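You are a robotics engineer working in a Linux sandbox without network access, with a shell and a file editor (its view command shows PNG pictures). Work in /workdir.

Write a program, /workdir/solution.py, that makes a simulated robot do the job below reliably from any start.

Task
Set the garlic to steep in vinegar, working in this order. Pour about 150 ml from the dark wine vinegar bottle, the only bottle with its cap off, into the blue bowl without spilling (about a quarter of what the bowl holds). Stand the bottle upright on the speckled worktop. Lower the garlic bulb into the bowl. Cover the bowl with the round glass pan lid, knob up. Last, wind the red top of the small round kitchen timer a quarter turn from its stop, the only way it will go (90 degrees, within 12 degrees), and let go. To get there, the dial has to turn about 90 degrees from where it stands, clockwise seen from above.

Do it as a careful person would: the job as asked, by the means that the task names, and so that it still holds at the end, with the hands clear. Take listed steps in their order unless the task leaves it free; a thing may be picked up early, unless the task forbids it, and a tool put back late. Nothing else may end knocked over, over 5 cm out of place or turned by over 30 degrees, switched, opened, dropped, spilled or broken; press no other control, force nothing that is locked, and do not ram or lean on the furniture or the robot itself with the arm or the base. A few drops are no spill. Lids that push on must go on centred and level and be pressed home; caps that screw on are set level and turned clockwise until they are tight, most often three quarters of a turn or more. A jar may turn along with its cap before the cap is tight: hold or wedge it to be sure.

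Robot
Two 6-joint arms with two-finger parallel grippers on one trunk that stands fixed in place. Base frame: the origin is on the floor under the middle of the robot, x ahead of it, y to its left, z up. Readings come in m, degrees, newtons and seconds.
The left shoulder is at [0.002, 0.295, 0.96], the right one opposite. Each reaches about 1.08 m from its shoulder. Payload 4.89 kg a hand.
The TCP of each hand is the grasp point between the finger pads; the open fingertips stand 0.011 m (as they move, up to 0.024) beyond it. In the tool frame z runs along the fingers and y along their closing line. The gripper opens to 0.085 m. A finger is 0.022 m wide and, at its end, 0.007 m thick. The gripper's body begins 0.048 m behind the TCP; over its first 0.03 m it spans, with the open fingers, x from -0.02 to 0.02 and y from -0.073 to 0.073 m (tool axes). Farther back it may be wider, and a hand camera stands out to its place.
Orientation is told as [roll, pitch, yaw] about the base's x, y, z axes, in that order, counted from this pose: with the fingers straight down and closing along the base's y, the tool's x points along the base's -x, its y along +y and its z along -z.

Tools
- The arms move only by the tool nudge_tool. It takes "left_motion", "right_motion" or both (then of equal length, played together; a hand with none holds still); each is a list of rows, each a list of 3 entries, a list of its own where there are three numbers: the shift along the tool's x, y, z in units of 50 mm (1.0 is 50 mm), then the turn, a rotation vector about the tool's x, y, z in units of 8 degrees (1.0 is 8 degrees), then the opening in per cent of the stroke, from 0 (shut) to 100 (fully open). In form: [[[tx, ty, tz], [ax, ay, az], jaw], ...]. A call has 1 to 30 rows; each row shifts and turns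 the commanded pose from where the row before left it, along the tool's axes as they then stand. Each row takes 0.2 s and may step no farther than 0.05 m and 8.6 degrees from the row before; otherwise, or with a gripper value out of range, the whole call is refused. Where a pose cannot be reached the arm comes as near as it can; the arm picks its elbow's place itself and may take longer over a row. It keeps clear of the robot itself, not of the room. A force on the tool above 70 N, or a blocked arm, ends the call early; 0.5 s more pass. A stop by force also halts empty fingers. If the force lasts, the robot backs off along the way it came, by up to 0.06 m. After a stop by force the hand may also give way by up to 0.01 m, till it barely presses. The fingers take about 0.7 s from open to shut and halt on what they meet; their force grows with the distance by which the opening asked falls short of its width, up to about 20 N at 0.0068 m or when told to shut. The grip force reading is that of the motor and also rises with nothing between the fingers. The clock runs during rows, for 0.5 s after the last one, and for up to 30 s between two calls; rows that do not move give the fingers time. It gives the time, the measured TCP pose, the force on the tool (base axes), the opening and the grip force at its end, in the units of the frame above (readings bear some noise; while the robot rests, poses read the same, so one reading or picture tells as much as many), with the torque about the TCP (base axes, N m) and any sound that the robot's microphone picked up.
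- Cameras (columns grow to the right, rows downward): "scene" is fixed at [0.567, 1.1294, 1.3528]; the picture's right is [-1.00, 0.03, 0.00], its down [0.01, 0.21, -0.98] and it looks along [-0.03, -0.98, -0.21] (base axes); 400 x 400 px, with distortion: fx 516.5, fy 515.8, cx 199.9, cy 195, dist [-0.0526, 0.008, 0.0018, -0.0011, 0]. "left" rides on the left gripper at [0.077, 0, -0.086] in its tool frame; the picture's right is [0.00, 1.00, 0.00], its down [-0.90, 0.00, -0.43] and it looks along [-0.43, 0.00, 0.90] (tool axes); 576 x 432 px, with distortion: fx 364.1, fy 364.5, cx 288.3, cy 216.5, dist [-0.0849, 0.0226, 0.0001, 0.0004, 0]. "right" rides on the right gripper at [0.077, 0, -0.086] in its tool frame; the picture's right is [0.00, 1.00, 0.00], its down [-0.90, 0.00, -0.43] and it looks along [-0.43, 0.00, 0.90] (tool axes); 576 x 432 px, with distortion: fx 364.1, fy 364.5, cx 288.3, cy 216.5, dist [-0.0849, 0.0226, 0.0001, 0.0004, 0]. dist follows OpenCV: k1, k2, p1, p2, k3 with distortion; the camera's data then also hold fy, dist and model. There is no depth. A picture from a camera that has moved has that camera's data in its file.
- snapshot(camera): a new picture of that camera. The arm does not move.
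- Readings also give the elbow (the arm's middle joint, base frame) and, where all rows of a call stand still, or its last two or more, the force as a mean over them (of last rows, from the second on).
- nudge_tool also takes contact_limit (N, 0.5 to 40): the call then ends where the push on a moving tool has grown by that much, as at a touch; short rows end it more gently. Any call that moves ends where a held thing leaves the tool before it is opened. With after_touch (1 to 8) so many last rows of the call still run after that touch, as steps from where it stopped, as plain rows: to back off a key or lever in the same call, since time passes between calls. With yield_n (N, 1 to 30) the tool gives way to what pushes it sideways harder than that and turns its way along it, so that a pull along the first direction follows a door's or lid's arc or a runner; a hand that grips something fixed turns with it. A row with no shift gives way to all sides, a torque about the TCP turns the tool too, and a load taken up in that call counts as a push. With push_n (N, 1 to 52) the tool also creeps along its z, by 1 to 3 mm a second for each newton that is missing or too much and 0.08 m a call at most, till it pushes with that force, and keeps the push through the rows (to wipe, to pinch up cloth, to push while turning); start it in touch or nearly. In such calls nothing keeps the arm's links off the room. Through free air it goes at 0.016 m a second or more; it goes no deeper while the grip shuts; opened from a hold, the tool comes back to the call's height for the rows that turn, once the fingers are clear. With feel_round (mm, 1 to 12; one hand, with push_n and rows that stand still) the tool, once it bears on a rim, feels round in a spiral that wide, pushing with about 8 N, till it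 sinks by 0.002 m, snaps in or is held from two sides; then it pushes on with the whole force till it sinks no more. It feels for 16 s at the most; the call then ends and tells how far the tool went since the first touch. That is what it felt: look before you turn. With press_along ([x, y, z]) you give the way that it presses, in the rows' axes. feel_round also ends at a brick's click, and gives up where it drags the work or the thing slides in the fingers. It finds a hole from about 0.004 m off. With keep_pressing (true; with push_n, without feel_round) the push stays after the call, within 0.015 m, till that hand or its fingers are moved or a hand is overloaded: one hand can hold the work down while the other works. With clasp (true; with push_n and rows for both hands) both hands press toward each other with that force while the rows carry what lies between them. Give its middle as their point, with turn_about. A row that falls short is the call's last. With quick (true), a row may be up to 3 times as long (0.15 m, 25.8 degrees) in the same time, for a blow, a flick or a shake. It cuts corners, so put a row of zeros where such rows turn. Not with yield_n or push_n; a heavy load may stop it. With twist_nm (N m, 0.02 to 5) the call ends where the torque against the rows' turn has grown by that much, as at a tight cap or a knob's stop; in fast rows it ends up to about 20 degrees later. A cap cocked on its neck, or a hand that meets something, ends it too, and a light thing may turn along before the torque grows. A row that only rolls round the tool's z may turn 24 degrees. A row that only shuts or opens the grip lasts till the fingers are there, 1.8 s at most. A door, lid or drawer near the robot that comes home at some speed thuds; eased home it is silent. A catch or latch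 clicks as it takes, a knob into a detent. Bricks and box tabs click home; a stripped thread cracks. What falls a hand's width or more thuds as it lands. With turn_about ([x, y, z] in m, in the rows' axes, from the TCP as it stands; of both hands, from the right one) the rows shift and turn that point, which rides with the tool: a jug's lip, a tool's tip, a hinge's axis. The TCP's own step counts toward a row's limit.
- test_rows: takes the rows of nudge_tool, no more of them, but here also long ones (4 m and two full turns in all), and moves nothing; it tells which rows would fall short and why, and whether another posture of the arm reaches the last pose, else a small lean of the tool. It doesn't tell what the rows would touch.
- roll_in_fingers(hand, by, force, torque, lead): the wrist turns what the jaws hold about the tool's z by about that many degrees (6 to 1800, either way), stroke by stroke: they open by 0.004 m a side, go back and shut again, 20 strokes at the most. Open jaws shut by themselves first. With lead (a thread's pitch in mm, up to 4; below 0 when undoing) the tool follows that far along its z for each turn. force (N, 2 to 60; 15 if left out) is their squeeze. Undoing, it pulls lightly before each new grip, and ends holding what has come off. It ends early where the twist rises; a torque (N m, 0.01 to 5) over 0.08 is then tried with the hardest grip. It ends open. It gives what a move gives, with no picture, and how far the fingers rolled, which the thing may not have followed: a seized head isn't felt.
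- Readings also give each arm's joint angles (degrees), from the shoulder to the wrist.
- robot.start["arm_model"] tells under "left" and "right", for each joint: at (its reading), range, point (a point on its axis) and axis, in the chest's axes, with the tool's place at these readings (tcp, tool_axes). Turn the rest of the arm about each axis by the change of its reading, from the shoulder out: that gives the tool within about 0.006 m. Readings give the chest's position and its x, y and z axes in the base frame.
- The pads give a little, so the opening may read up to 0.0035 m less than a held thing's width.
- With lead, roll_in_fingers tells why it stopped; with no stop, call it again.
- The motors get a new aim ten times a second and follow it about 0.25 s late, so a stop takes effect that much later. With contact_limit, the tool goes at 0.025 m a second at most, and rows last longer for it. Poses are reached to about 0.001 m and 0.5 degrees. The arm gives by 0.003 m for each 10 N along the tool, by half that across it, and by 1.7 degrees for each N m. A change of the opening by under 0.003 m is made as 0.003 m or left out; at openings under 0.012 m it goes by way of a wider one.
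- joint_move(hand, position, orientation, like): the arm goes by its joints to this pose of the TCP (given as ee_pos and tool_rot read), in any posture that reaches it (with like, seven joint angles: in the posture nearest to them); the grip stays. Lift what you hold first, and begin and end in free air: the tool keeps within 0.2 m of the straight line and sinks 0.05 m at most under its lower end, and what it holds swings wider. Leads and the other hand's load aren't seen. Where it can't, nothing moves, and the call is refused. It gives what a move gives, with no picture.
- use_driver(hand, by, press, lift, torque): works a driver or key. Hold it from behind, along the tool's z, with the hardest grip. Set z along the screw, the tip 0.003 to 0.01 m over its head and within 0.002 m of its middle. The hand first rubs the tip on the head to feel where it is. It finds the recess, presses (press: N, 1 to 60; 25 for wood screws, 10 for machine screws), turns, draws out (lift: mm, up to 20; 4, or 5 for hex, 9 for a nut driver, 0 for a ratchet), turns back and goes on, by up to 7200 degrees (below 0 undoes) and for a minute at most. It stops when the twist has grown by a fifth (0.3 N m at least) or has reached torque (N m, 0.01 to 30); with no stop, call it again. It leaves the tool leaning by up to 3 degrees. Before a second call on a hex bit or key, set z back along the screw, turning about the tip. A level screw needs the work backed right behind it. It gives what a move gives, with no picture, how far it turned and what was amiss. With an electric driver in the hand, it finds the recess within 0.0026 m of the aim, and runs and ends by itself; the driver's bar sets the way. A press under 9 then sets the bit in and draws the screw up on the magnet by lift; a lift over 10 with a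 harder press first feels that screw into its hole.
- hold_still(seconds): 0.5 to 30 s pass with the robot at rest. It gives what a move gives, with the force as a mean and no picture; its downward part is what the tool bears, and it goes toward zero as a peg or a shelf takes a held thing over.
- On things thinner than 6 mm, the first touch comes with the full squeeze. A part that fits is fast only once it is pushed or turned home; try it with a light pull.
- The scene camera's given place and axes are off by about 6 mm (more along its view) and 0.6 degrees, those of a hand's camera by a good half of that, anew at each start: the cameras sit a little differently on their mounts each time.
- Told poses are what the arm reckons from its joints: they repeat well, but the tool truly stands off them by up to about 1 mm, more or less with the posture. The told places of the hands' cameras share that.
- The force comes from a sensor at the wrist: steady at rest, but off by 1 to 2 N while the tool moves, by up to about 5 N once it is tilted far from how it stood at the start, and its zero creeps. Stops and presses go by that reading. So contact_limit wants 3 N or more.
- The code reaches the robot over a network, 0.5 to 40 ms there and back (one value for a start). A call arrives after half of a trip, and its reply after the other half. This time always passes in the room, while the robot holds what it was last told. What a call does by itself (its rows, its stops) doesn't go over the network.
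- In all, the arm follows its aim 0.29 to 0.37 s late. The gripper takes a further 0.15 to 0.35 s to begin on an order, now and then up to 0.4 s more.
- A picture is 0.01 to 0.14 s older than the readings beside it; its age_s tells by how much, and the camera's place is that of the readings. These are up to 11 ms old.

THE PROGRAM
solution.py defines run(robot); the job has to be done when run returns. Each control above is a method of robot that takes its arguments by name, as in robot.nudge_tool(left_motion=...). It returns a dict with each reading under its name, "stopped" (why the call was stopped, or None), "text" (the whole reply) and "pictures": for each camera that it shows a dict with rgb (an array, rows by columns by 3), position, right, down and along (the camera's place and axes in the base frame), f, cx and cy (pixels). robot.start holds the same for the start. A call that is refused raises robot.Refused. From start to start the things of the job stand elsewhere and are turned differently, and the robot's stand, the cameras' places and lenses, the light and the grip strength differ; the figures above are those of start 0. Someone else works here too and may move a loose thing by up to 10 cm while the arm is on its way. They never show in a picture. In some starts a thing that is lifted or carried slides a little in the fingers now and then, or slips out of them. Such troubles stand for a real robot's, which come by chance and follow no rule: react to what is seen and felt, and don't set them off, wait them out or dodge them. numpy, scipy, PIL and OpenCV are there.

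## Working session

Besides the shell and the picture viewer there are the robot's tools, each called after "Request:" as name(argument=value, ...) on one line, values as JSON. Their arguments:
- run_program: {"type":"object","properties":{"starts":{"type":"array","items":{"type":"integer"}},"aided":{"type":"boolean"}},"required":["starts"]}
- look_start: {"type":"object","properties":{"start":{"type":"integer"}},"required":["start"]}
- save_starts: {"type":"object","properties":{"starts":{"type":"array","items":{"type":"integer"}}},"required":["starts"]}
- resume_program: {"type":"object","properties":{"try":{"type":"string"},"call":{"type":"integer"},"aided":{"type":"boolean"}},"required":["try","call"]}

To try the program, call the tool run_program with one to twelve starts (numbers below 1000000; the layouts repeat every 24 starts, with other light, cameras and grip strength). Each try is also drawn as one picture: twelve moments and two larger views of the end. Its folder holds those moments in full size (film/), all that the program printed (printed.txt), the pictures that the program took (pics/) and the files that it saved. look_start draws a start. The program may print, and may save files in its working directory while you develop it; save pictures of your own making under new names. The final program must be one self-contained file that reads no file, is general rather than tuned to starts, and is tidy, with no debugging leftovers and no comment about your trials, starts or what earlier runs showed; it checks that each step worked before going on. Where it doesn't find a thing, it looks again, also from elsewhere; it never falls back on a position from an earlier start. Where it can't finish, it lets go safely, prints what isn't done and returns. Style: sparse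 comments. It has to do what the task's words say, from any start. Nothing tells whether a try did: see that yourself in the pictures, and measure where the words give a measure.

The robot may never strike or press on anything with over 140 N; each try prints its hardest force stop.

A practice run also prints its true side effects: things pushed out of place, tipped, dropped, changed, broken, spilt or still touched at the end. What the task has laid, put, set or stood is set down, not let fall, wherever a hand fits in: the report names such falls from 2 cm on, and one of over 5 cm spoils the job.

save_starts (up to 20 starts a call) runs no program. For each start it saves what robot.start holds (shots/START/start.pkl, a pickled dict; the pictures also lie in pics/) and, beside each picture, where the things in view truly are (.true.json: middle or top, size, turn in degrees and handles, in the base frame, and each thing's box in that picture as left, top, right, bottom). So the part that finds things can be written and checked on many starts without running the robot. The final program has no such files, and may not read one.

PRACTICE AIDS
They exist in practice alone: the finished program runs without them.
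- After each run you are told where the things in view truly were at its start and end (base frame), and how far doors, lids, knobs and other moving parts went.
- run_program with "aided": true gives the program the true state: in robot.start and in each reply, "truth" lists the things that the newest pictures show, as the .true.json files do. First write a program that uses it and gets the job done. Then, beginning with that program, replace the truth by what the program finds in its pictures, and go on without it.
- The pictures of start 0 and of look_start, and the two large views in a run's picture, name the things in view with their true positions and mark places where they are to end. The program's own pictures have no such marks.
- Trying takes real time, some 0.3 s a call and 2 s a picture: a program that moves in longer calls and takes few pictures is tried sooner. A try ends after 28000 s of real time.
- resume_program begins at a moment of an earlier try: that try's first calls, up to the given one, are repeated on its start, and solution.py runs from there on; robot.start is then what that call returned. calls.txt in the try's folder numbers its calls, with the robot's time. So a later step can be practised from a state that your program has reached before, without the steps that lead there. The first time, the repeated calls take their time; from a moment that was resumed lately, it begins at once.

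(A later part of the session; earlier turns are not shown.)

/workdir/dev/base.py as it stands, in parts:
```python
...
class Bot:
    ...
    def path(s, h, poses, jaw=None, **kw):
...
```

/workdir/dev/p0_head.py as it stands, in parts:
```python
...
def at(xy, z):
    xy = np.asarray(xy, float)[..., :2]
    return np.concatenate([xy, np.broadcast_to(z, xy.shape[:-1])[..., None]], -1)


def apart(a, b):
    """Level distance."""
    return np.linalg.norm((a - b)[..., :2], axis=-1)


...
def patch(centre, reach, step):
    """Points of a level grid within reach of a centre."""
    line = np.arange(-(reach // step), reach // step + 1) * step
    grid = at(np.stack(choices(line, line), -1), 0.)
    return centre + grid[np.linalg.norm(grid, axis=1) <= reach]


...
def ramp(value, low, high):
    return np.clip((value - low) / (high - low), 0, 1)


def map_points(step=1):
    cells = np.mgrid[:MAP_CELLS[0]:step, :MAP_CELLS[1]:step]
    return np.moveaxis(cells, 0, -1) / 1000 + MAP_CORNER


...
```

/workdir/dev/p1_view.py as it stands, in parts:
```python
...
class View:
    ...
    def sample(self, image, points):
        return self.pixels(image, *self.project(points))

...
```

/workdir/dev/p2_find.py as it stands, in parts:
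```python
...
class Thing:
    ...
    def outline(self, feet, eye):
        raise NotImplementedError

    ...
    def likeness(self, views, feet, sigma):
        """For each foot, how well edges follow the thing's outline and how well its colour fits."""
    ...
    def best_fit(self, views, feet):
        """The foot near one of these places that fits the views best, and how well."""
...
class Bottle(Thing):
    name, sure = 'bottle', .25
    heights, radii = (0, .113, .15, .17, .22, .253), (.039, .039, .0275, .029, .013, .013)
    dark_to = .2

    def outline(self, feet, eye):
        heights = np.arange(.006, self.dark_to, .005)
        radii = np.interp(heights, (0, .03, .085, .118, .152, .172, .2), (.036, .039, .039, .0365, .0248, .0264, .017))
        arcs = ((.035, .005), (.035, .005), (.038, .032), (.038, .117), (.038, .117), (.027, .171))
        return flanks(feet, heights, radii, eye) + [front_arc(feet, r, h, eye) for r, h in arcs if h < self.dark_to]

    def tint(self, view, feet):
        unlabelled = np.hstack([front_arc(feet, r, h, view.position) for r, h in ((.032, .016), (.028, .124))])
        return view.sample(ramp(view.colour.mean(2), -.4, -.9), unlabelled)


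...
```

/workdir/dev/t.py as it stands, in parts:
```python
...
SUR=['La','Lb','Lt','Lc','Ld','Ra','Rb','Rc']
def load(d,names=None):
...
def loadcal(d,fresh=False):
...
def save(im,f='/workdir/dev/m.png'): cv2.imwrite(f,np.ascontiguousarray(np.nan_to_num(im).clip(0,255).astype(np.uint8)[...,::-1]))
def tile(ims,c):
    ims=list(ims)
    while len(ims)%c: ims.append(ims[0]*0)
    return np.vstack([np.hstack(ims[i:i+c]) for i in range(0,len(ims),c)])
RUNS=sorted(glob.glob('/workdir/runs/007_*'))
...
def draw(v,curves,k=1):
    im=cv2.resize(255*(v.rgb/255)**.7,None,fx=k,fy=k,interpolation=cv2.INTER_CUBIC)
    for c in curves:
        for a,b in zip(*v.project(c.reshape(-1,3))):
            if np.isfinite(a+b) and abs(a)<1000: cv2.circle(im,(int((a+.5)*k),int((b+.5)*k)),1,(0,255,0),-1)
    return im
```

```bash
cd /workdir; cat runs/008_start10/printed.txt | cut -c1-220; ls runs/008_start10; cat dev/c17.py dev/c6.py dev/c16.py; free -m; nproc
```

```text
[29] survey bottle 0.52 [0.8539 0.0604 0.9449] TRUE [0.854, 0.06, 1.071] 0 
[29] survey bowl 0.86 [ 0.6404 -0.2015  0.9449] TRUE [0.64, -0.201, 0.979] 0 
[29] survey garlic 0.56 [ 0.7215 -0.0124  0.9449] TRUE [0.721, -0.012, 0.973] 0 
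[29] survey lid 0.87 [0.562  0.0131 0.9449] TRUE [0.562, 0.013, 0.974] 0 
[29] survey timer 0.87 [ 0.4765 -0.3307  0.9449] TRUE [0.477, -0.331, 0.993] None 0.0
[29] room 0.9448646154910468 {'left': array([-0.0006,  0.0073,  0.0048, -0.0012, -0.0018, -0.0009]), 'right': array([ 0.0031,  0.0025,  0.0016, -0.0036,  0.0069, -0.    ])}
[29] route right 103 gap 0.0279 ends [0.1309 0.0305] len 0.19 zmax 1.29
[31] spot bowl 1 0.72 [ 0.6396 -0.2019  0.9449] moved 0.9 TRUE [0.64, -0.201, 0.979] 0 
[31] route left 103 gap 0.0738 ends [0.1613 0.0738] len 0.27 zmax 1.24
[33] spot bottle 1 0.32 [0.8531 0.0604 0.9449] moved 0.8 TRUE [0.854, 0.06, 1.071] 0 
[34] grasp bottle gap 0.0206 q [ 16.  41.  58. -11. -91.   0.] TRUE [0.854, 0.06, 1.071] 0 
[36]   opening 0.0776 F [ 1.3 -3.6  2.2] off [-0.2681 -0.0176  0.2354]
[37]   lifted 0.0776 F [ 1.5 -3.4 -8.9] M [0.25 0.32 0.39] TRUE [0.854, 0.06, 1.083] 0 
[37] pour plan -10.0 -0.01 0.0 gap 0.0175 [[  36.   30.   65.  -17. -114.    9.]
 [  41.   34.   74.   13. -140.  -76.]]
[37] route left 78 gap 0.0018 ends [0.0018 0.0345] len 0.32 zmax 1.119
[38] route right 103 gap 0.0307 ends [0.031  0.0307] len 0.0 zmax 1.24
[40] spot bowl 1 0.77 [ 0.64   -0.2023  0.9449] moved 0.6 TRUE [0.64, -0.201, 0.979] 0 
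[42]   tilt 60.0 ml 0.0 flow 0.0 t 94.2 rim 0.76
[44]   tilt 61.5 ml 0.0 flow 0.0 t 95.1 rim 0.76
[46]   tilt 63.0 ml 0.0 flow 0.0 t 96.0 rim 0.76
[48]   tilt 64.5 ml 0.0 flow 0.0 t 96.9 rim 0.76
[50]   tilt 66.0 ml 0.0 flow 0.0 t 97.8 rim 0.75
[52]   tilt 67.5 ml 0.0 flow 0.0 t 98.8 rim 0.74
[54]   tilt 69.0 ml 0.0 flow 0.0 t 99.7 rim 0.75
[56]   tilt 70.5 ml 0.0 flow 0.0 t 100.6 rim 0.74
[58]   tilt 72.0 ml 0.0 flow 0.0 t 101.5 rim 0.73
[60]   tilt 73.5 ml 0.0 flow 0.0 t 102.5 rim 0.74
[62]   tilt 75.0 ml 0.0 flow 0.0 t 103.4 rim 0.74
[64]   tilt 76.5 ml 0.0 flow 0.0 t 104.3 rim 0.73
[66]   tilt 78.0 ml 0.0 flow 0.0 t 105.2 rim 0.7
[68]   tilt 79.5 ml 7.8 flow 8.7 t 106.1 rim 0.66
[70]   tilt 79.8 ml 22.8 flow 15.0 t 107.1 rim 0.72
[72]   tilt 79.5 ml 27.5 flow 5.3 t 108.0 rim 0.71
[74]   tilt 80.1 ml 37.8 flow 11.4 t 108.9 rim 0.7
[76]   tilt 80.1 ml 45.7 flow 8.8 t 109.8 rim 0.7
[78]   tilt 80.4 ml 52.5 flow 7.5 t 110.7 rim 0.71
[80]   tilt 80.7 ml 56.0 flow 3.2 t 111.8 rim 0.72
[82]   tilt 81.4 ml 66.0 flow 11.1 t 112.7 rim 0.7
[84]   tilt 81.5 ml 71.7 flow 6.3 t 113.6 rim 0.71
[86]   tilt 82.0 ml 75.7 flow 4.4 t 114.5 rim 0.69
[88]   tilt 82.6 ml 82.8 flow 7.1 t 115.5 rim 0.68
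[90]   tilt 83.0 ml 92.3 flow 10.6 t 116.4 rim 0.66
[92]   tilt 83.0 ml 104.2 flow 13.1 t 117.3 rim 0.68
[94]   tilt 82.7 ml 117.5 flow 14.8 t 118.2 rim 0.74
[96]   tilt 82.0 ml 117.5 flow 0.0 t 119.2 rim 0.77
[98]   tilt 82.6 ml 117.5 flow 0.0 t 120.1 rim 0.75
[100]   tilt 83.1 ml 122.1 flow 5.1 t 121.0 rim 0.7
[102]   tilt 83.1 ml 128.2 flow 6.9 t 121.9 rim 0.74
[104]   tilt 83.0 ml 139.3 flow 12.3 t 122.8 rim 0.75
[107] poured 147.4355889746736 F [ 1.5 -3.1 -6.4]
[107] route right 103 gap 0.0277 ends [0.0302 0.131 ] len 0.19 zmax 1.29
[108] stand 42 [0.82   0.048  0.9449] cost 4.17 best before reach 4.15
[108] route left 78 gap 0.0279 ends [0.0343 0.0288] len 0.28 zmax 1.145
[110] set down bottle True above 0.0 F [ 1.3 -3.6 -3.2]
[113] spot bottle 1 0.27 [0.8201 0.0486 0.9449] moved 0.9 TRUE [0.82, 0.048, 1.071] 0 
[113] route left 103 gap 0.063 ends [0.063  0.1932] len 0.32 zmax 1.26
[116] route left 103 gap 0.0674 ends [0.1528 0.0674] len 0.42 zmax 1.28
[118] spot garlic 1 0.52 [ 0.7219 -0.0116  0.9449] moved 0.9 TRUE [0.721, -0.012, 0.973] 0 
[119] grasp garlic gap 0.0304 q [ 24.  36.  72. 122.  91.   4.] TRUE [0.721, -0.012, 0.973] 0 
[121]   opening 0.0 F [ 0.8 -0.5  0.7] off [ 0.246   0.4553 -0.6973]
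add_garlic: the fingers missed the garlic
[123] route left 90 gap 0.0664 ends [0.0664 0.0669] len 0.0 zmax 1.092
[125] spot garlic 1 0.46 [0.6899 0.0368 0.9449] moved 58.0 TRUE [0.689, 0.036, 0.973] 0 
[125] route left 89 gap 0.0679 ends [0.0679 0.0727] len 0.06 zmax 1.095
[127] route left 91 gap 0.0448 ends [0.073  0.0448] len 0.13 zmax 1.095
[129] spot garlic 2 0.36 [0.6899 0.0372 0.9449] moved 58.4 TRUE [0.689, 0.036, 0.973] 0 
[129] route left 97 gap 0.0443 ends [0.0443 0.0853] len 0.06 zmax 1.096
[131] spot garlic 1 0.44 [0.6899 0.0368 0.9449] moved 0.4 TRUE [0.689, 0.036, 0.973] 0 
[132] grasp garlic gap 0.0224 q [ 22.  29.  83. 125.  93.  11.] TRUE [0.689, 0.036, 0.973] 0 
[134]   opening 0.053 F [ 0.8 -0.3  1. ] off [ 0.1442 -0.1781  0.1027]
[135]   lifted 0.053 F [ 1.  -0.4 -0.8] M [0.06 0.15 0.01] TRUE [0.689, 0.037, 0.985] 1 
[136] route left 65 gap 0.0496 ends [0.0762 0.0614] len 0.23 zmax 1.105
[138] spot bowl 1 0.41 [ 0.6392 -0.2004  0.9449] moved 2.1 TRUE [0.64, -0.201, 0.979] 0 
[138] route left 53 gap 0.0518 ends [0.0617 0.0518] len 0.06 zmax 1.106
[140] route left 54 gap 0.0432 ends [0.0521 0.0432] len 0.13 zmax 1.096
[142] spot bowl 2 0.46 [ 0.6404 -0.2008  0.9449] moved 1.6 TRUE [0.64, -0.201, 0.979] 0 
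[142] route left 63 gap 0.0422 ends [0.0422 0.1414] len 0.19 zmax 1.213
[144] spot bowl 3 0.53 [ 0.6404 -0.2008  0.9449] moved 1.6 TRUE [0.64, -0.201, 0.979] 0 
[144] route left 63 gap 0.0614 ends [0.1419 0.0614] len 0.16 zmax 1.213
[146] spot bowl 1 0.23 [ 0.6427 -0.2027  0.9449] moved 3.0 TRUE [0.64, -0.201, 0.979] 0 
[148] set down garlic True above 0.0021 F [0.9 0.4 1.1]
[151] spot garlic 1 0.43 [ 0.6419 -0.1979  0.9529] moved 3.3 TRUE [0.642, -0.197, 0.981] 0 
[151] garlic in bowl [ 0.6419 -0.1979  0.9529]
[151] route left 68 gap 0.0586 ends [0.0586 0.0934] len 0.22 zmax 1.116
[153] spot lid 1 0.74 [0.562  0.0131 0.9449] moved 0.0 TRUE [0.562, 0.013, 0.974] 0 
[154] grasp lid gap 0.0592 q [ 27.  17.  94. 121.  89.  -3.] TRUE [0.562, 0.013, 0.974] 0 
[156]   opening 0.0406 F [0.7 0.2 0.9] off [0.7031 0.5054 0.7569]
[157]   lifted 0.0406 F [ 0.4 -0.7 -3.6] M [0.11 0.05 0.03] TRUE [0.562, 0.014, 0.985] 0 
[158] route left 35 gap 0.0028 ends [0.0508 0.0028] len 0.3 zmax 1.122
[160] spot bowl 1 0.47 [ 0.6396 -0.2     0.9449] moved 1.1 TRUE [0.64, -0.201, 0.979] 0 
[160] route left 27 gap 0.002 ends [0.002  0.0612] len 0.13 zmax 1.138
[162] route left 66 gap 0.0469 ends [0.062  0.0471] len 0.13 zmax 1.219
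[164] spot bowl 2 0.58 [ 0.6404 -0.2008  0.9449] moved 0.0 TRUE [0.64, -0.201, 0.979] 0 
[164] route left 23 gap 0.0028 ends [0.0469 0.0028] len 0.17 zmax 1.219
[166] spot bowl 1 0.44 [ 0.6404 -0.2004  0.9449] moved 0.4 TRUE [0.64, -0.201, 0.979] 0 
[167] set down lid True above -0.0002 F [-0.3 -0.2 -1.6]
[170] spot lid 1 0.71 [ 0.64   -0.1978  1.0129] moved 0.6 TRUE [0.64, -0.198, 1.042] 0 
[170] route left 1 gap -0.0026 ends [0.0673 0.154 ] len 0.56 zmax 1.299
[171] route right 103 gap 0.0579 ends [0.1329 0.0579] len 0.23 zmax 1.289
[173] spot timer 1 0.78 [ 0.4769 -0.3307  0.9449] moved 0.4 TRUE [0.477, -0.331, 0.993] None 0.0
[174] grasp timer gap 0.0347 q [ -6.  -9. 118. 110.  90. -56.] TRUE [0.477, -0.331, 0.993] None 0.0
[176]   opening 0.0616 F [0.3 0.1 0.2] off [ 0.3    -0.1     0.5354]
[179] wound None 91.00056039538563 0 None F [-0.6  0.4  7.7] M [0.02 0.1  0.03] TRUE [0.477, -0.331, 0.993] None 91.0
[181] route right 103 gap 0.0624 ends [0.0624 0.131 ] len 0.23 zmax 1.29
Done: about 147 ml poured, timer wound by 91 degrees
cpu 53 calls 182
calls.txt
film
film.png
log.pk
pics
printed.txt
room.png
solution.py
from t import *
CL={c.name:c for c in (Bottle,Bowl,Garlic,Lid,Timer)}
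for d in sys.argv[2:]:
    d='/workdir/runs/'+d; name=sys.argv[1]; S=spots(d,name); V,top=logviews(d,[i for i,_ in S]); o=[]
    pour=[int(x[1:x.index(']')]) for x in open(d+'/printed.txt') if '] poured' in x][0]
    for i,f in S:
        v=V[i]; th=CL[name](); th.dark_to=.2 if i<pour else .13
        tr=at(v.truth[NMS[name]]['centre'],f[2]); feet=patch(tr,.12,.004)
        s,p=th.best_fit([v],feet); s2,p2=th.best_fit([v],feet[apart(feet,tr)>.02])
        o.append(f'{i}:{s:.2f}/{s2:.2f} e{1e3*apart(p,tr):.1f}')
    print(d[-8:],' | '.join(o))
from t import *
import t as tt
tt.ns['DEBUG']=1
NM={Bottle:'wine vinegar bottle',Bowl:'cereal bowl',Lid:'saucepan lid',Garlic:'garlic bulb',Timer:'dial'}
for d in RUNS:
    V,T,top,m,bare=loadcal(d,len(sys.argv)>2)
    print(d,top)
    for C in NM:
        if sys.argv[1]!='all' and C.name!=sys.argv[1]: continue
        feet=at(map_points(5).reshape(-1,2),top); feet=feet[(feet[:,0]>.36)&(feet[:,0]<1)&(feet[:,1]>-.65)&(feet[:,1]<.22)]
        t0=time.time(); s,f=C().best_fit([V[n] for n in SUR],feet)
        print('  ',C.name,round(s,2),'err',((f[:2]-T[NM[C]]['centre'][:2])*1e3).round(1),round(time.time()-t0,1))
from t import *
from scipy.optimize import minimize
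out=[]
for d in sys.argv[1:]:
    d='/workdir/runs/'+d; V,top=logviews(d,range(38,112)); V={i:v for i,v in V.items() if v.hand=='right'}
    b=Bowl(); e=V[min(V)]; b.foot=b.best_fit([e],patch(at(e.truth['cereal bowl']['centre'],top),.006,.002))[1]
    for i,v in V.items():
        ml=b.contents(v,e,b.foot)
        if ml<3: continue
        ch=v.grey-e.grey; ch-=np.nanmedian(v.sample(ch,ring(b.foot,.068,.062))); dark=np.nan_to_num(np.clip(-blur(ch,.6),0,1))
        away=np.degrees(np.arctan2(*(b.foot-v.position)[1::-1])); az=bearing(away+np.linspace(-125,125,80))
        f=lambda x:-np.mean(v.sample(dark,b.foot+(x[0]-.001)*az+x[1]*UP)-v.sample(dark,b.foot+(x[0]+.001)*az+x[1]*UP))
        R,H=choices(np.arange(.03,.064,.001),np.arange(.004,.04,.001))
        P=lambda dr:b.foot+(R[:,None,None]+dr)*az+H[:,None,None]*UP
        k=np.mean(v.sample(dark,P(-.001))-v.sample(dark,P(.001)),1).argmax()
        r=minimize(f,[R[k],H[k]],method='Nelder-Mead',options=dict(initial_simplex=np.array([[0,0],[.0005,0],[0,.0005]])+[R[k],H[k]],xatol=2e-5))
        out.append((ml,*r.x,-r.fun))
out=np.array(sorted(out))
for c in np.array_split(out,12): print(c.mean(0).round(4), c[:,1:3].std(0).round(4))
               total        used        free      shared  buff/cache   available
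Mem:            3984         354        3375          13         475        3630
Swap:              0           0           0
2
```

```bash
cd /workdir/dev; cat > c18.py <<'E'
from t import *
for d in sys.argv[1:]:
    d='/workdir/runs/'+d
    if not os.path.exists(d+'/log.pk'): continue
    start,log=pickle.load(open(d+'/log.pk','rb')); T={}; st=dict(start); print(d)
    for i,(n,k,o) in enumerate(log,1):
        prev=dict(st)
        if n!='snapshot': st.update(o)
        for t in o.get('truth') or []:
            c=np.array(t['centre'])
            if t['name'] in T and np.linalg.norm(c-T[t['name']])>.004 and min(np.linalg.norm(c-st[h+'_ee_pos'])-0 for h in('left','right'))>-1:
                held=st['left_opening']<.08 and st['left_finger_force']>10 and np.linalg.norm(c-st['left_ee_pos'])<.07
                if not held: print(i,n,t['name'],T[t['name']],c,'L',prev['left_ee_pos'],st['left_ee_pos'],prev['time'],st['time'])
            T[t['name']]=c
E
python3 c18.py 008_start1 008_start10 008_start3; cat ../runs/008_start5/printed.txt | cut -c1-200 | grep -v tilt
```

```text
/workdir/runs/008_start1
[29] survey bottle 0.36 [0.72   0.1196 0.9451] TRUE [0.72, 0.119, 1.071] 0 
[29] survey bowl 0.74 [ 0.5607 -0.14    0.9451] TRUE [0.56, -0.14, 0.979] 0 
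[29] survey garlic 0.45 [0.7622 0.0254 0.9451] TRUE [0.762, 0.025, 0.973] 0 
[29] survey lid 0.77 [0.4769 0.0515 0.9451] TRUE [0.477, 0.051, 0.974] 0 
[29] survey timer 0.75 [ 0.4169 -0.38    0.9451] TRUE [0.417, -0.38, 0.993] None 0.0
[29] room 0.9450792810962659 {'left': array([ 0.0019, -0.0026, -0.0027,  0.0005,  0.0031,  0.0021]), 'right': array([ 0.0025,  0.0019, -0.0071, -0.0012,  0.0011,  0.001 ])}
[29] route right 103 gap 0.0413 ends [0.0762 0.0508] len 0.21 zmax 1.29
[31] spot bowl 1 0.73 [ 0.5603 -0.1407  0.9451] moved 0.8 TRUE [0.56, -0.14, 0.979] 0 
[31] route left 103 gap 0.064 ends [0.1005 0.0738] len 0.22 zmax 1.24
[33] spot bottle 1 0.36 [0.7248 0.1166 0.9451] moved 5.7 TRUE [0.72, 0.119, 1.071] 0 
[34] grasp bottle gap 0.0523 q [  9.  20.  91.   0. -75.  -6.] TRUE [0.72, 0.119, 1.071] 0 
[36]   opening 0.0775 F [-0.2  1.3  3.4] off [ 0.3126 -0.5452  1.9207]
[37]   lifted 0.0775 F [  0.1   2.  -10.2] M [-0.08  0.13 -0.24] TRUE [0.72, 0.116, 1.082] 0 
[37] pour plan -25.0 -0.01 0.0 gap 0.023 [[  27.   16.   85.   -9.  -92.    1.]
 [  34.   20.   97.   23. -118.  -79.]]
[37] route left 103 gap -0.0032 ends [-0.0032  0.0357] len 0.27 zmax 1.121
[38] route right 103 gap 0.0505 ends [0.0505 0.0508] len 0.0 zmax 1.24
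[40] spot bowl 1 0.69 [ 0.5599 -0.1407  0.9451] moved 0.4 TRUE [0.56, -0.14, 0.979] 0 
[113] poured 157.4148675692369 F [ 0.1  1.9 -7.5]
[113] route right 103 gap 0.0415 ends [0.051 0.076] len 0.21 zmax 1.29
[114] stand 111 [0.628  0.06   0.9451] cost 2.45 best before reach 2.35
[114] route left 103 gap 0.0363 ends [0.0363 0.0598] len 0.08 zmax 1.121
[116] set down bottle True above 0.005 F [ 0.5 -0.4 -5.7]
[119] spot bottle 1 0.24 [0.6298 0.0589 0.9451] moved 2.5 TRUE [0.622, 0.059, 1.071] 0 
[119] route left 103 gap 0.0154 ends [0.0154 0.032 ] len 0.14 zmax 1.084
[121] route left 69 gap 0.026 ends [0.0324 0.032 ] len 0.31 zmax 1.095
[123] spot bottle 2 0.13 [0.6909 0.0019 0.9451] moved 85.9 TRUE [0.622, 0.059, 1.071] 0 
[123] route left 41 gap 0.0311 ends [0.0311 0.1488] len 0.17 zmax 1.112
[125] spot bottle 3 0.11 [0.6221 0.0589 0.9451] moved 5.6 TRUE [0.622, 0.059, 1.071] 0 
[125] route left 66 gap 0.0656 ends [0.1486 0.0804] len 0.27 zmax 1.111
[127] spot bottle 4 0.15 [0.54   0.2989 0.9451] moved 254.5 TRUE [0.622, 0.059, 1.071] 0 
[127] route left 103 gap 0.0802 ends [0.0802 0.1384] len 0.14 zmax 1.112
[129] spot bottle 4 0.15 [0.6243 0.0589 0.9451] moved 3.5 TRUE [0.622, 0.059, 1.071] 0 
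[129] route left 103 gap 0.0687 ends [0.1385 0.069 ] len 0.2 zmax 1.112
[131] spot bottle 4 0.18 [0.6251 0.0596 0.9451] moved 2.5 TRUE [0.622, 0.059, 1.071] 0 
stand_bottle: the bottle cannot be found
[132] spot bottle 1 0.19 [0.6243 0.0608 0.9451] moved 3.4 TRUE [0.622, 0.059, 1.071] 0 
[132] route left 103 gap 0.0318 ends [0.0691 0.0318] len 0.27 zmax 1.076
[134] route left 84 gap 0.027 ends [0.0307 0.032 ] len 0.32 zmax 1.095
[136] spot bottle 2 0.13 [0.6916 0.0012 0.9451] moved 86.9 TRUE [0.622, 0.059, 1.071] 0 
[136] route left 55 gap 0.0322 ends [0.0322 0.1543] len 0.19 zmax 1.111
[138] spot bottle 3 0.14 [0.6221 0.0604 0.9451] moved 5.5 TRUE [0.622, 0.059, 1.071] 0 
[138] route left 83 gap 0.0753 ends [0.1537 0.0798] len 0.22 zmax 1.111
[140] spot bottle 4 0.15 [0.6224 0.06   0.9451] moved 5.2 TRUE [0.622, 0.059, 1.071] 0 
[140] route left 103 gap 0.0796 ends [0.0796 0.1372] len 0.09 zmax 1.112
[142] spot bottle 4 0.17 [0.6236 0.0593 0.9451] moved 4.1 TRUE [0.622, 0.059, 1.071] 0 
[142] route left 103 gap 0.0686 ends [0.137  0.0686] len 0.15 zmax 1.113Traceback (most recent call last):
  File "/workdir/dev/c18.py", line 10, in <module>
    c=np.array(t['centre'])
               ~^^^^^^^^^^
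KeyError: 'centre'
```

```bash
cd /workdir/dev; sed -i "s/            c=np.array(t\['centre'\])/            if 'centre' not in t: continue\n            c=np.array(t['centre'])/" c18.py; python3 c18.py 008_start1 008_start10 008_start3; cat ../runs/008_start10/calls.txt | sed -n '117,123p' | cut -c1-300
```

```text
/workdir/runs/008_start1
169 nudge_tool saucepan lid [ 0.561 -0.141  1.05 ] [ 0.561 -0.141  1.042] L [0.5589, -0.1415, 1.0849] [0.5588, -0.1415, 1.0849] 274.3 275.6
/workdir/runs/008_start10
120 nudge_tool garlic bulb [ 0.721 -0.012  0.973] [0.689 0.036 0.973] L [0.6924, -0.0008, 1.093] [0.7201, -0.0104, 0.9748] 161.0 166.9
149 nudge_tool garlic bulb [ 0.639 -0.201  0.983] [ 0.642 -0.197  0.981] L [0.639, -0.1998, 0.9857] [0.639, -0.1999, 0.9857] 217.1 218.3
/workdir/runs/008_start3
136 nudge_tool garlic bulb [ 0.485 -0.145  0.983] [ 0.482 -0.142  0.981] L [0.4846, -0.1445, 0.9858] [0.4846, -0.1445, 0.9859] 195.6 196.8
117 159.6 s nudge_tool
118 159.6 s snapshot
119 161.0 s nudge_tool
120 166.9 s nudge_tool
121 168.8 s nudge_tool
122 170.4 s nudge_tool
123 173.4 s nudge_tool
```

```bash
cd /workdir/dev; for n in bottle bowl garlic; do python3 c17.py $n 008_start1 008_start3 008_start10; done; time python3 c6.py bottle
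```

```text
8_start1 33:0.44/0.23 e0.8 | 115:0.43/0.22 e1.2
8_start3 33:0.44/0.22 e0.4 | 113:0.39/0.14 e1.2
_start10 33:0.43/0.43 e120.8 | 113:0.54/0.24 e0.4
8_start1 31:0.62/0.10 e1.9 | 40:0.60/0.10 e2.0 | 127:0.51/0.16 e1.1 | 131:0.43/0.18 e2.4 | 133:0.51/0.32 e4.1 | 135:0.69/0.30 e3.5 | 137:0.58/0.30 e2.8 | 139:0.53/0.15 e1.1 | 153:0.52/0.37 e1.3 | 157:0.39/0.27 e2.5 | 159:0.40/0.27 e3.6 | 161:0.47/0.31 e2.9 | 163:0.69/0.51 e3.6 | 165:0.62/0.28 e2.9 | 167:0.36/0.33 e1.2
8_start3 31:0.73/0.12 e1.2 | 40:0.70/0.13 e1.2 | 125:0.43/0.18 e2.4 | 129:0.50/0.17 e1.7 | 131:0.53/0.25 e0.8 | 133:0.37/0.17 e3.0 | 147:0.50/0.35 e0.4 | 151:0.46/0.28 e1.6 | 153:0.46/0.26 e2.4 | 155:0.56/0.17 e1.6 | 157:0.57/0.24 e0.8
_start10 31:0.73/0.14 e0.8 | 40:0.77/0.14 e1.5 | 138:0.44/0.16 e1.3 | 142:0.51/0.19 e1.1 | 144:0.58/0.44 e0.4 | 146:0.52/0.16 e1.1 | 160:0.37/0.35 e3.2 | 164:0.70/0.37 e0.5 | 166:0.54/0.30 e0.8
8_start1 120:0.49/0.19 e2.6 | 144:0.66/0.28 e2.4
8_start3 118:0.77/0.15 e1.9 | 138:0.63/0.20 e2.4
_start10 118:0.60/0.15 e1.1 | 125:0.49/0.16 e1.1 | 129:0.39/0.23 e0.4 | 131:0.48/0.14 e1.4 | 151:0.52/0.31 e0.6
/workdir/runs/007_start10 0.9440815337173795
   bottle 0.6 err [0.6 0.4] 3.9
/workdir/runs/007_start12 0.9441495114823558
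   bottle 0.27 err [-0.1 -0.4] 3.9
/workdir/runs/007_start15 0.9439962093649061
   bottle 0.46 err [1.  1.6] 3.7
/workdir/runs/007_start18 0.9440672644508407
   bottle 0.48 err [-0.5 -1.4] 3.5
/workdir/runs/007_start3 0.9443452342741376
   bottle 0.49 err [0.6 0.7] 3.5
/workdir/runs/007_start5 0.9457568679509376
   bottle 0.36 err [-0.8  0.6] 3.5
real	0m23.469s
user	0m23.419s
sys	0m0.224s
```

```bash
cd /workdir/dev; cat > c19.py <<'E'
from t import *
ims=[]
for d in RUNS:
    V,T,top,m,bare=loadcal(d)
    feet=at(map_points(5).reshape(-1,2),top); feet=feet[(feet[:,0]>.36)&(feet[:,0]<1)&(feet[:,1]>-.65)&(feet[:,1]<.22)]
    tr=at(T['wine vinegar bottle']['centre'],top); b=Bottle(); vs=[V[n] for n in SUR]
    s,f=b.best_fit(vs,patch(tr,.01,.004)); s2,f2=b.best_fit(vs,feet[apart(feet,tr)>.025])
    print(d[-8:],round(s,2),np.round(b.likeness(vs,f[None],.8),2).ravel(),'2nd',round(s2,2),f2[:2],np.round(b.likeness(vs,f2[None],.8),2).ravel())
    print('    ',[(n,np.round(b.likeness([V[n]],f[None],.8),2).ravel().tolist()) for n in SUR if b.likeness([V[n]],f[None],.8)[0]>0])
    if d[-2:] in('12','t5'):
        for n in ('La','Lc','Ld'): ims.append(draw(V[n],b.outline(f[None],V[n].position)))
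save(tile(ims,3))
E
python3 c19.py
```

```text
_start10 0.6 [0.81 0.75] 2nd 0.19 [ 0.8777 -0.0439] [0.31 0.59]
     [('La', [0.74, 0.88]), ('Lb', [0.81, 0.7]), ('Lt', [0.59, 0.48]), ('Lc', [0.82, 0.73]), ('Ld', [0.79, 0.85]), ('Rb', [0.58, 1.0]), ('Rc', [0.52, 0.74])]
_start12 0.27 [0.65 0.42] 2nd 0.22 [0.5505 0.1973] [0.23 0.97]
     [('La', [0.54, 0.63]), ('Lb', [0.71, 0.25]), ('Lt', [0.48, 0.44]), ('Lc', [0.7, 0.28]), ('Ld', [0.45, 0.39]), ('Rb', [0.47, 0.73]), ('Rc', [0.27, 0.0])]
_start15 0.46 [0.6  0.77] 2nd 0.17 [0.3622 0.18  ] [0.17 1.  ]
     [('La', [0.5, 0.89]), ('Lb', [0.4, 1.0]), ('Lt', [0.29, 0.56]), ('Lc', [0.62, 0.69]), ('Ld', [0.67, 0.81]), ('Rb', [0.46, 1.0]), ('Rc', [0.43, 0.72])]
_start18 0.48 [0.76 0.63] 2nd 0.2 [0.5508 0.1996] [0.2  0.97]
     [('La', [0.74, 0.87]), ('Lb', [0.64, 0.45]), ('Lt', [0.37, 0.3]), ('Lc', [0.67, 0.64]), ('Ld', [0.81, 0.77]), ('Rb', [0.72, 0.81]), ('Rc', [0.64, 0.81])]
7_start3 0.49 [0.71 0.69] 2nd 0.2 [0.5526 0.1985] [0.21 0.96]
     [('La', [0.63, 0.84]), ('Lb', [0.7, 0.6]), ('Lt', [0.45, 0.4]), ('Lc', [0.71, 0.71]), ('Ld', [0.69, 0.91]), ('Rb', [0.59, 0.8]), ('Rc', [0.48, 0.62])]
7_start5 0.36 [0.58 0.62] 2nd 0.18 [0.5481 0.2019] [0.19 0.98]
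     [('La', [0.58, 0.75]), ('Lb', [0.45, 0.56]), ('Lt', [0.33, 0.27]), ('Lc', [0.48, 0.73]), ('Ld', [0.57, 0.49]), ('Rb', [0.64, 0.76]), ('Rc', [0.46, 0.98])]
```

View /workdir/dev/m.png

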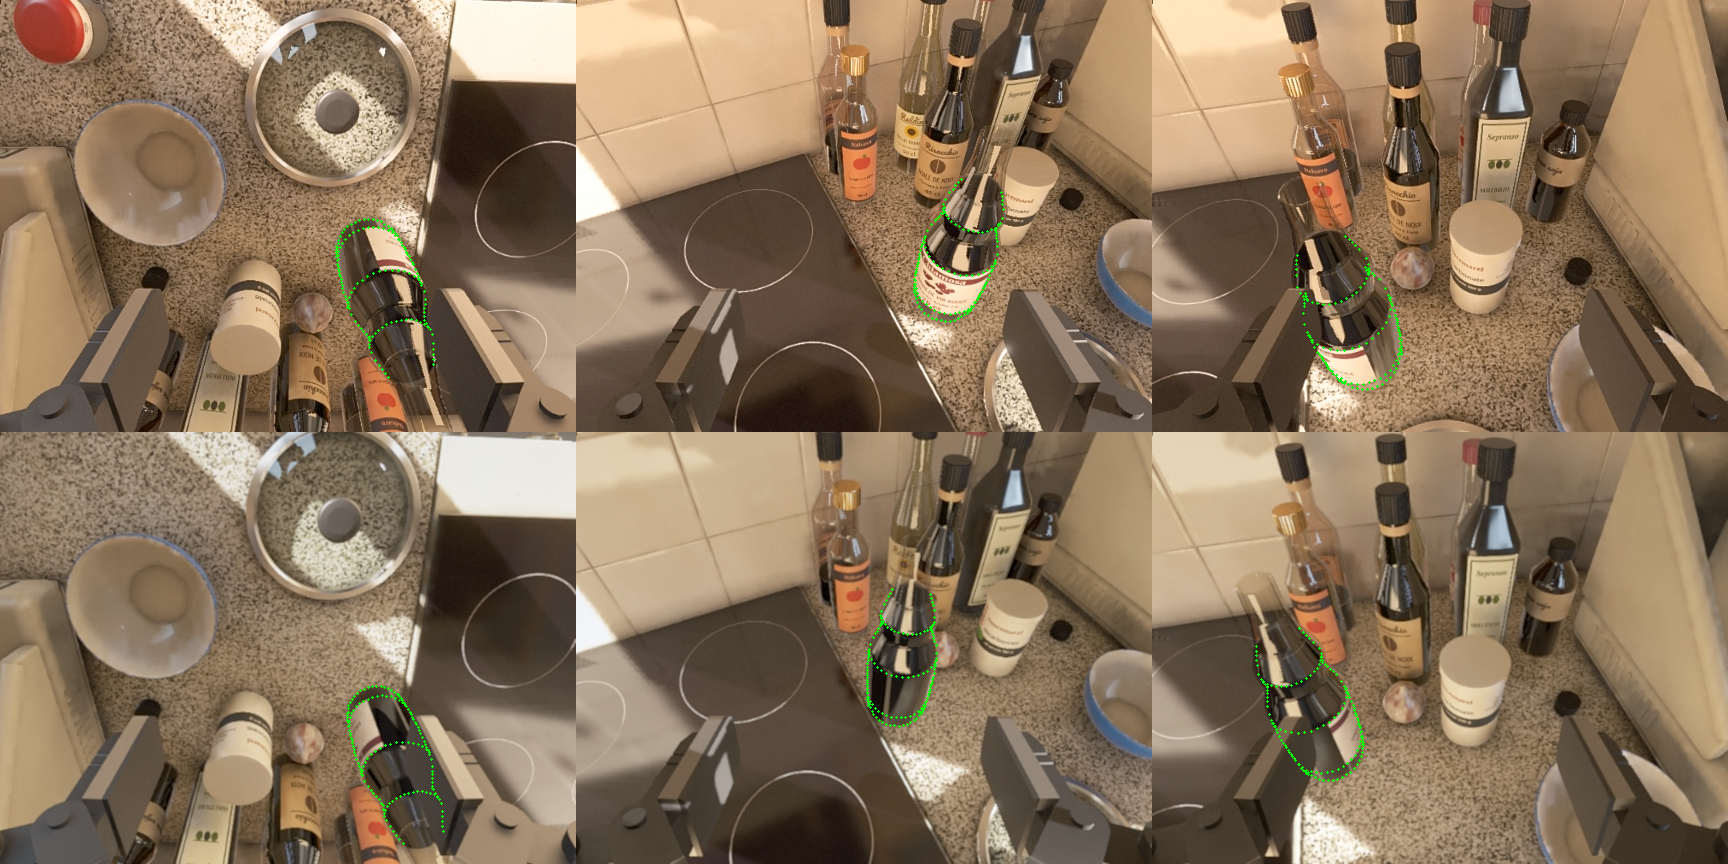

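```bash
cd /workdir/dev; python3 - <<'E'
import re
s=open('p2_find.py').read()
s=s.replace("""        return view.sample(ramp(view.colour.mean(2), -.4, -.9), unlabelled)
""","""        dark = np.nan_to_num(view.sample(ramp(view.colour.mean(2), -.4, -.9), unlabelled), nan=.2)
        return ramp(dark.mean(1, keepdims=True), 0, .35)
""")
s=s.replace("name, sure = 'bottle', .25","name, sure = 'bottle', .42")
open('p2_find.py','w').write(s)
E
python3 c19.py | grep start;  python3 c17.py bottle 008_start1 008_start3 008_start10
```

```text
_start10 0.8 [0.81 1.  ] 2nd 0.28 [ 0.8777 -0.0438] [0.31 0.89]
_start12 0.58 [0.65 0.89] 2nd 0.23 [0.5505 0.1973] [0.23 1.  ]
_start15 0.6 [0.6 1. ] 2nd 0.25 [0.9219 0.0039] [0.28 0.88]
_start18 0.75 [0.76 0.98] 2nd 0.24 [ 0.8428 -0.0024] [0.26 0.93]
7_start3 0.71 [0.71 1.  ] 2nd 0.21 [ 0.8458 -0.002 ] [0.24 0.91]
7_start5 0.55 [0.58 0.95] 2nd 0.19 [0.5481 0.2019] [0.19 1.  ]
8_start1 33:0.83/0.36 e0.8 | 115:0.80/0.39 e1.2
8_start3 33:0.71/0.31 e0.4 | 113:0.72/0.28 e1.2
_start10 33:0.68/0.42 e0.6 | 113:0.77/0.44 e0.4
```

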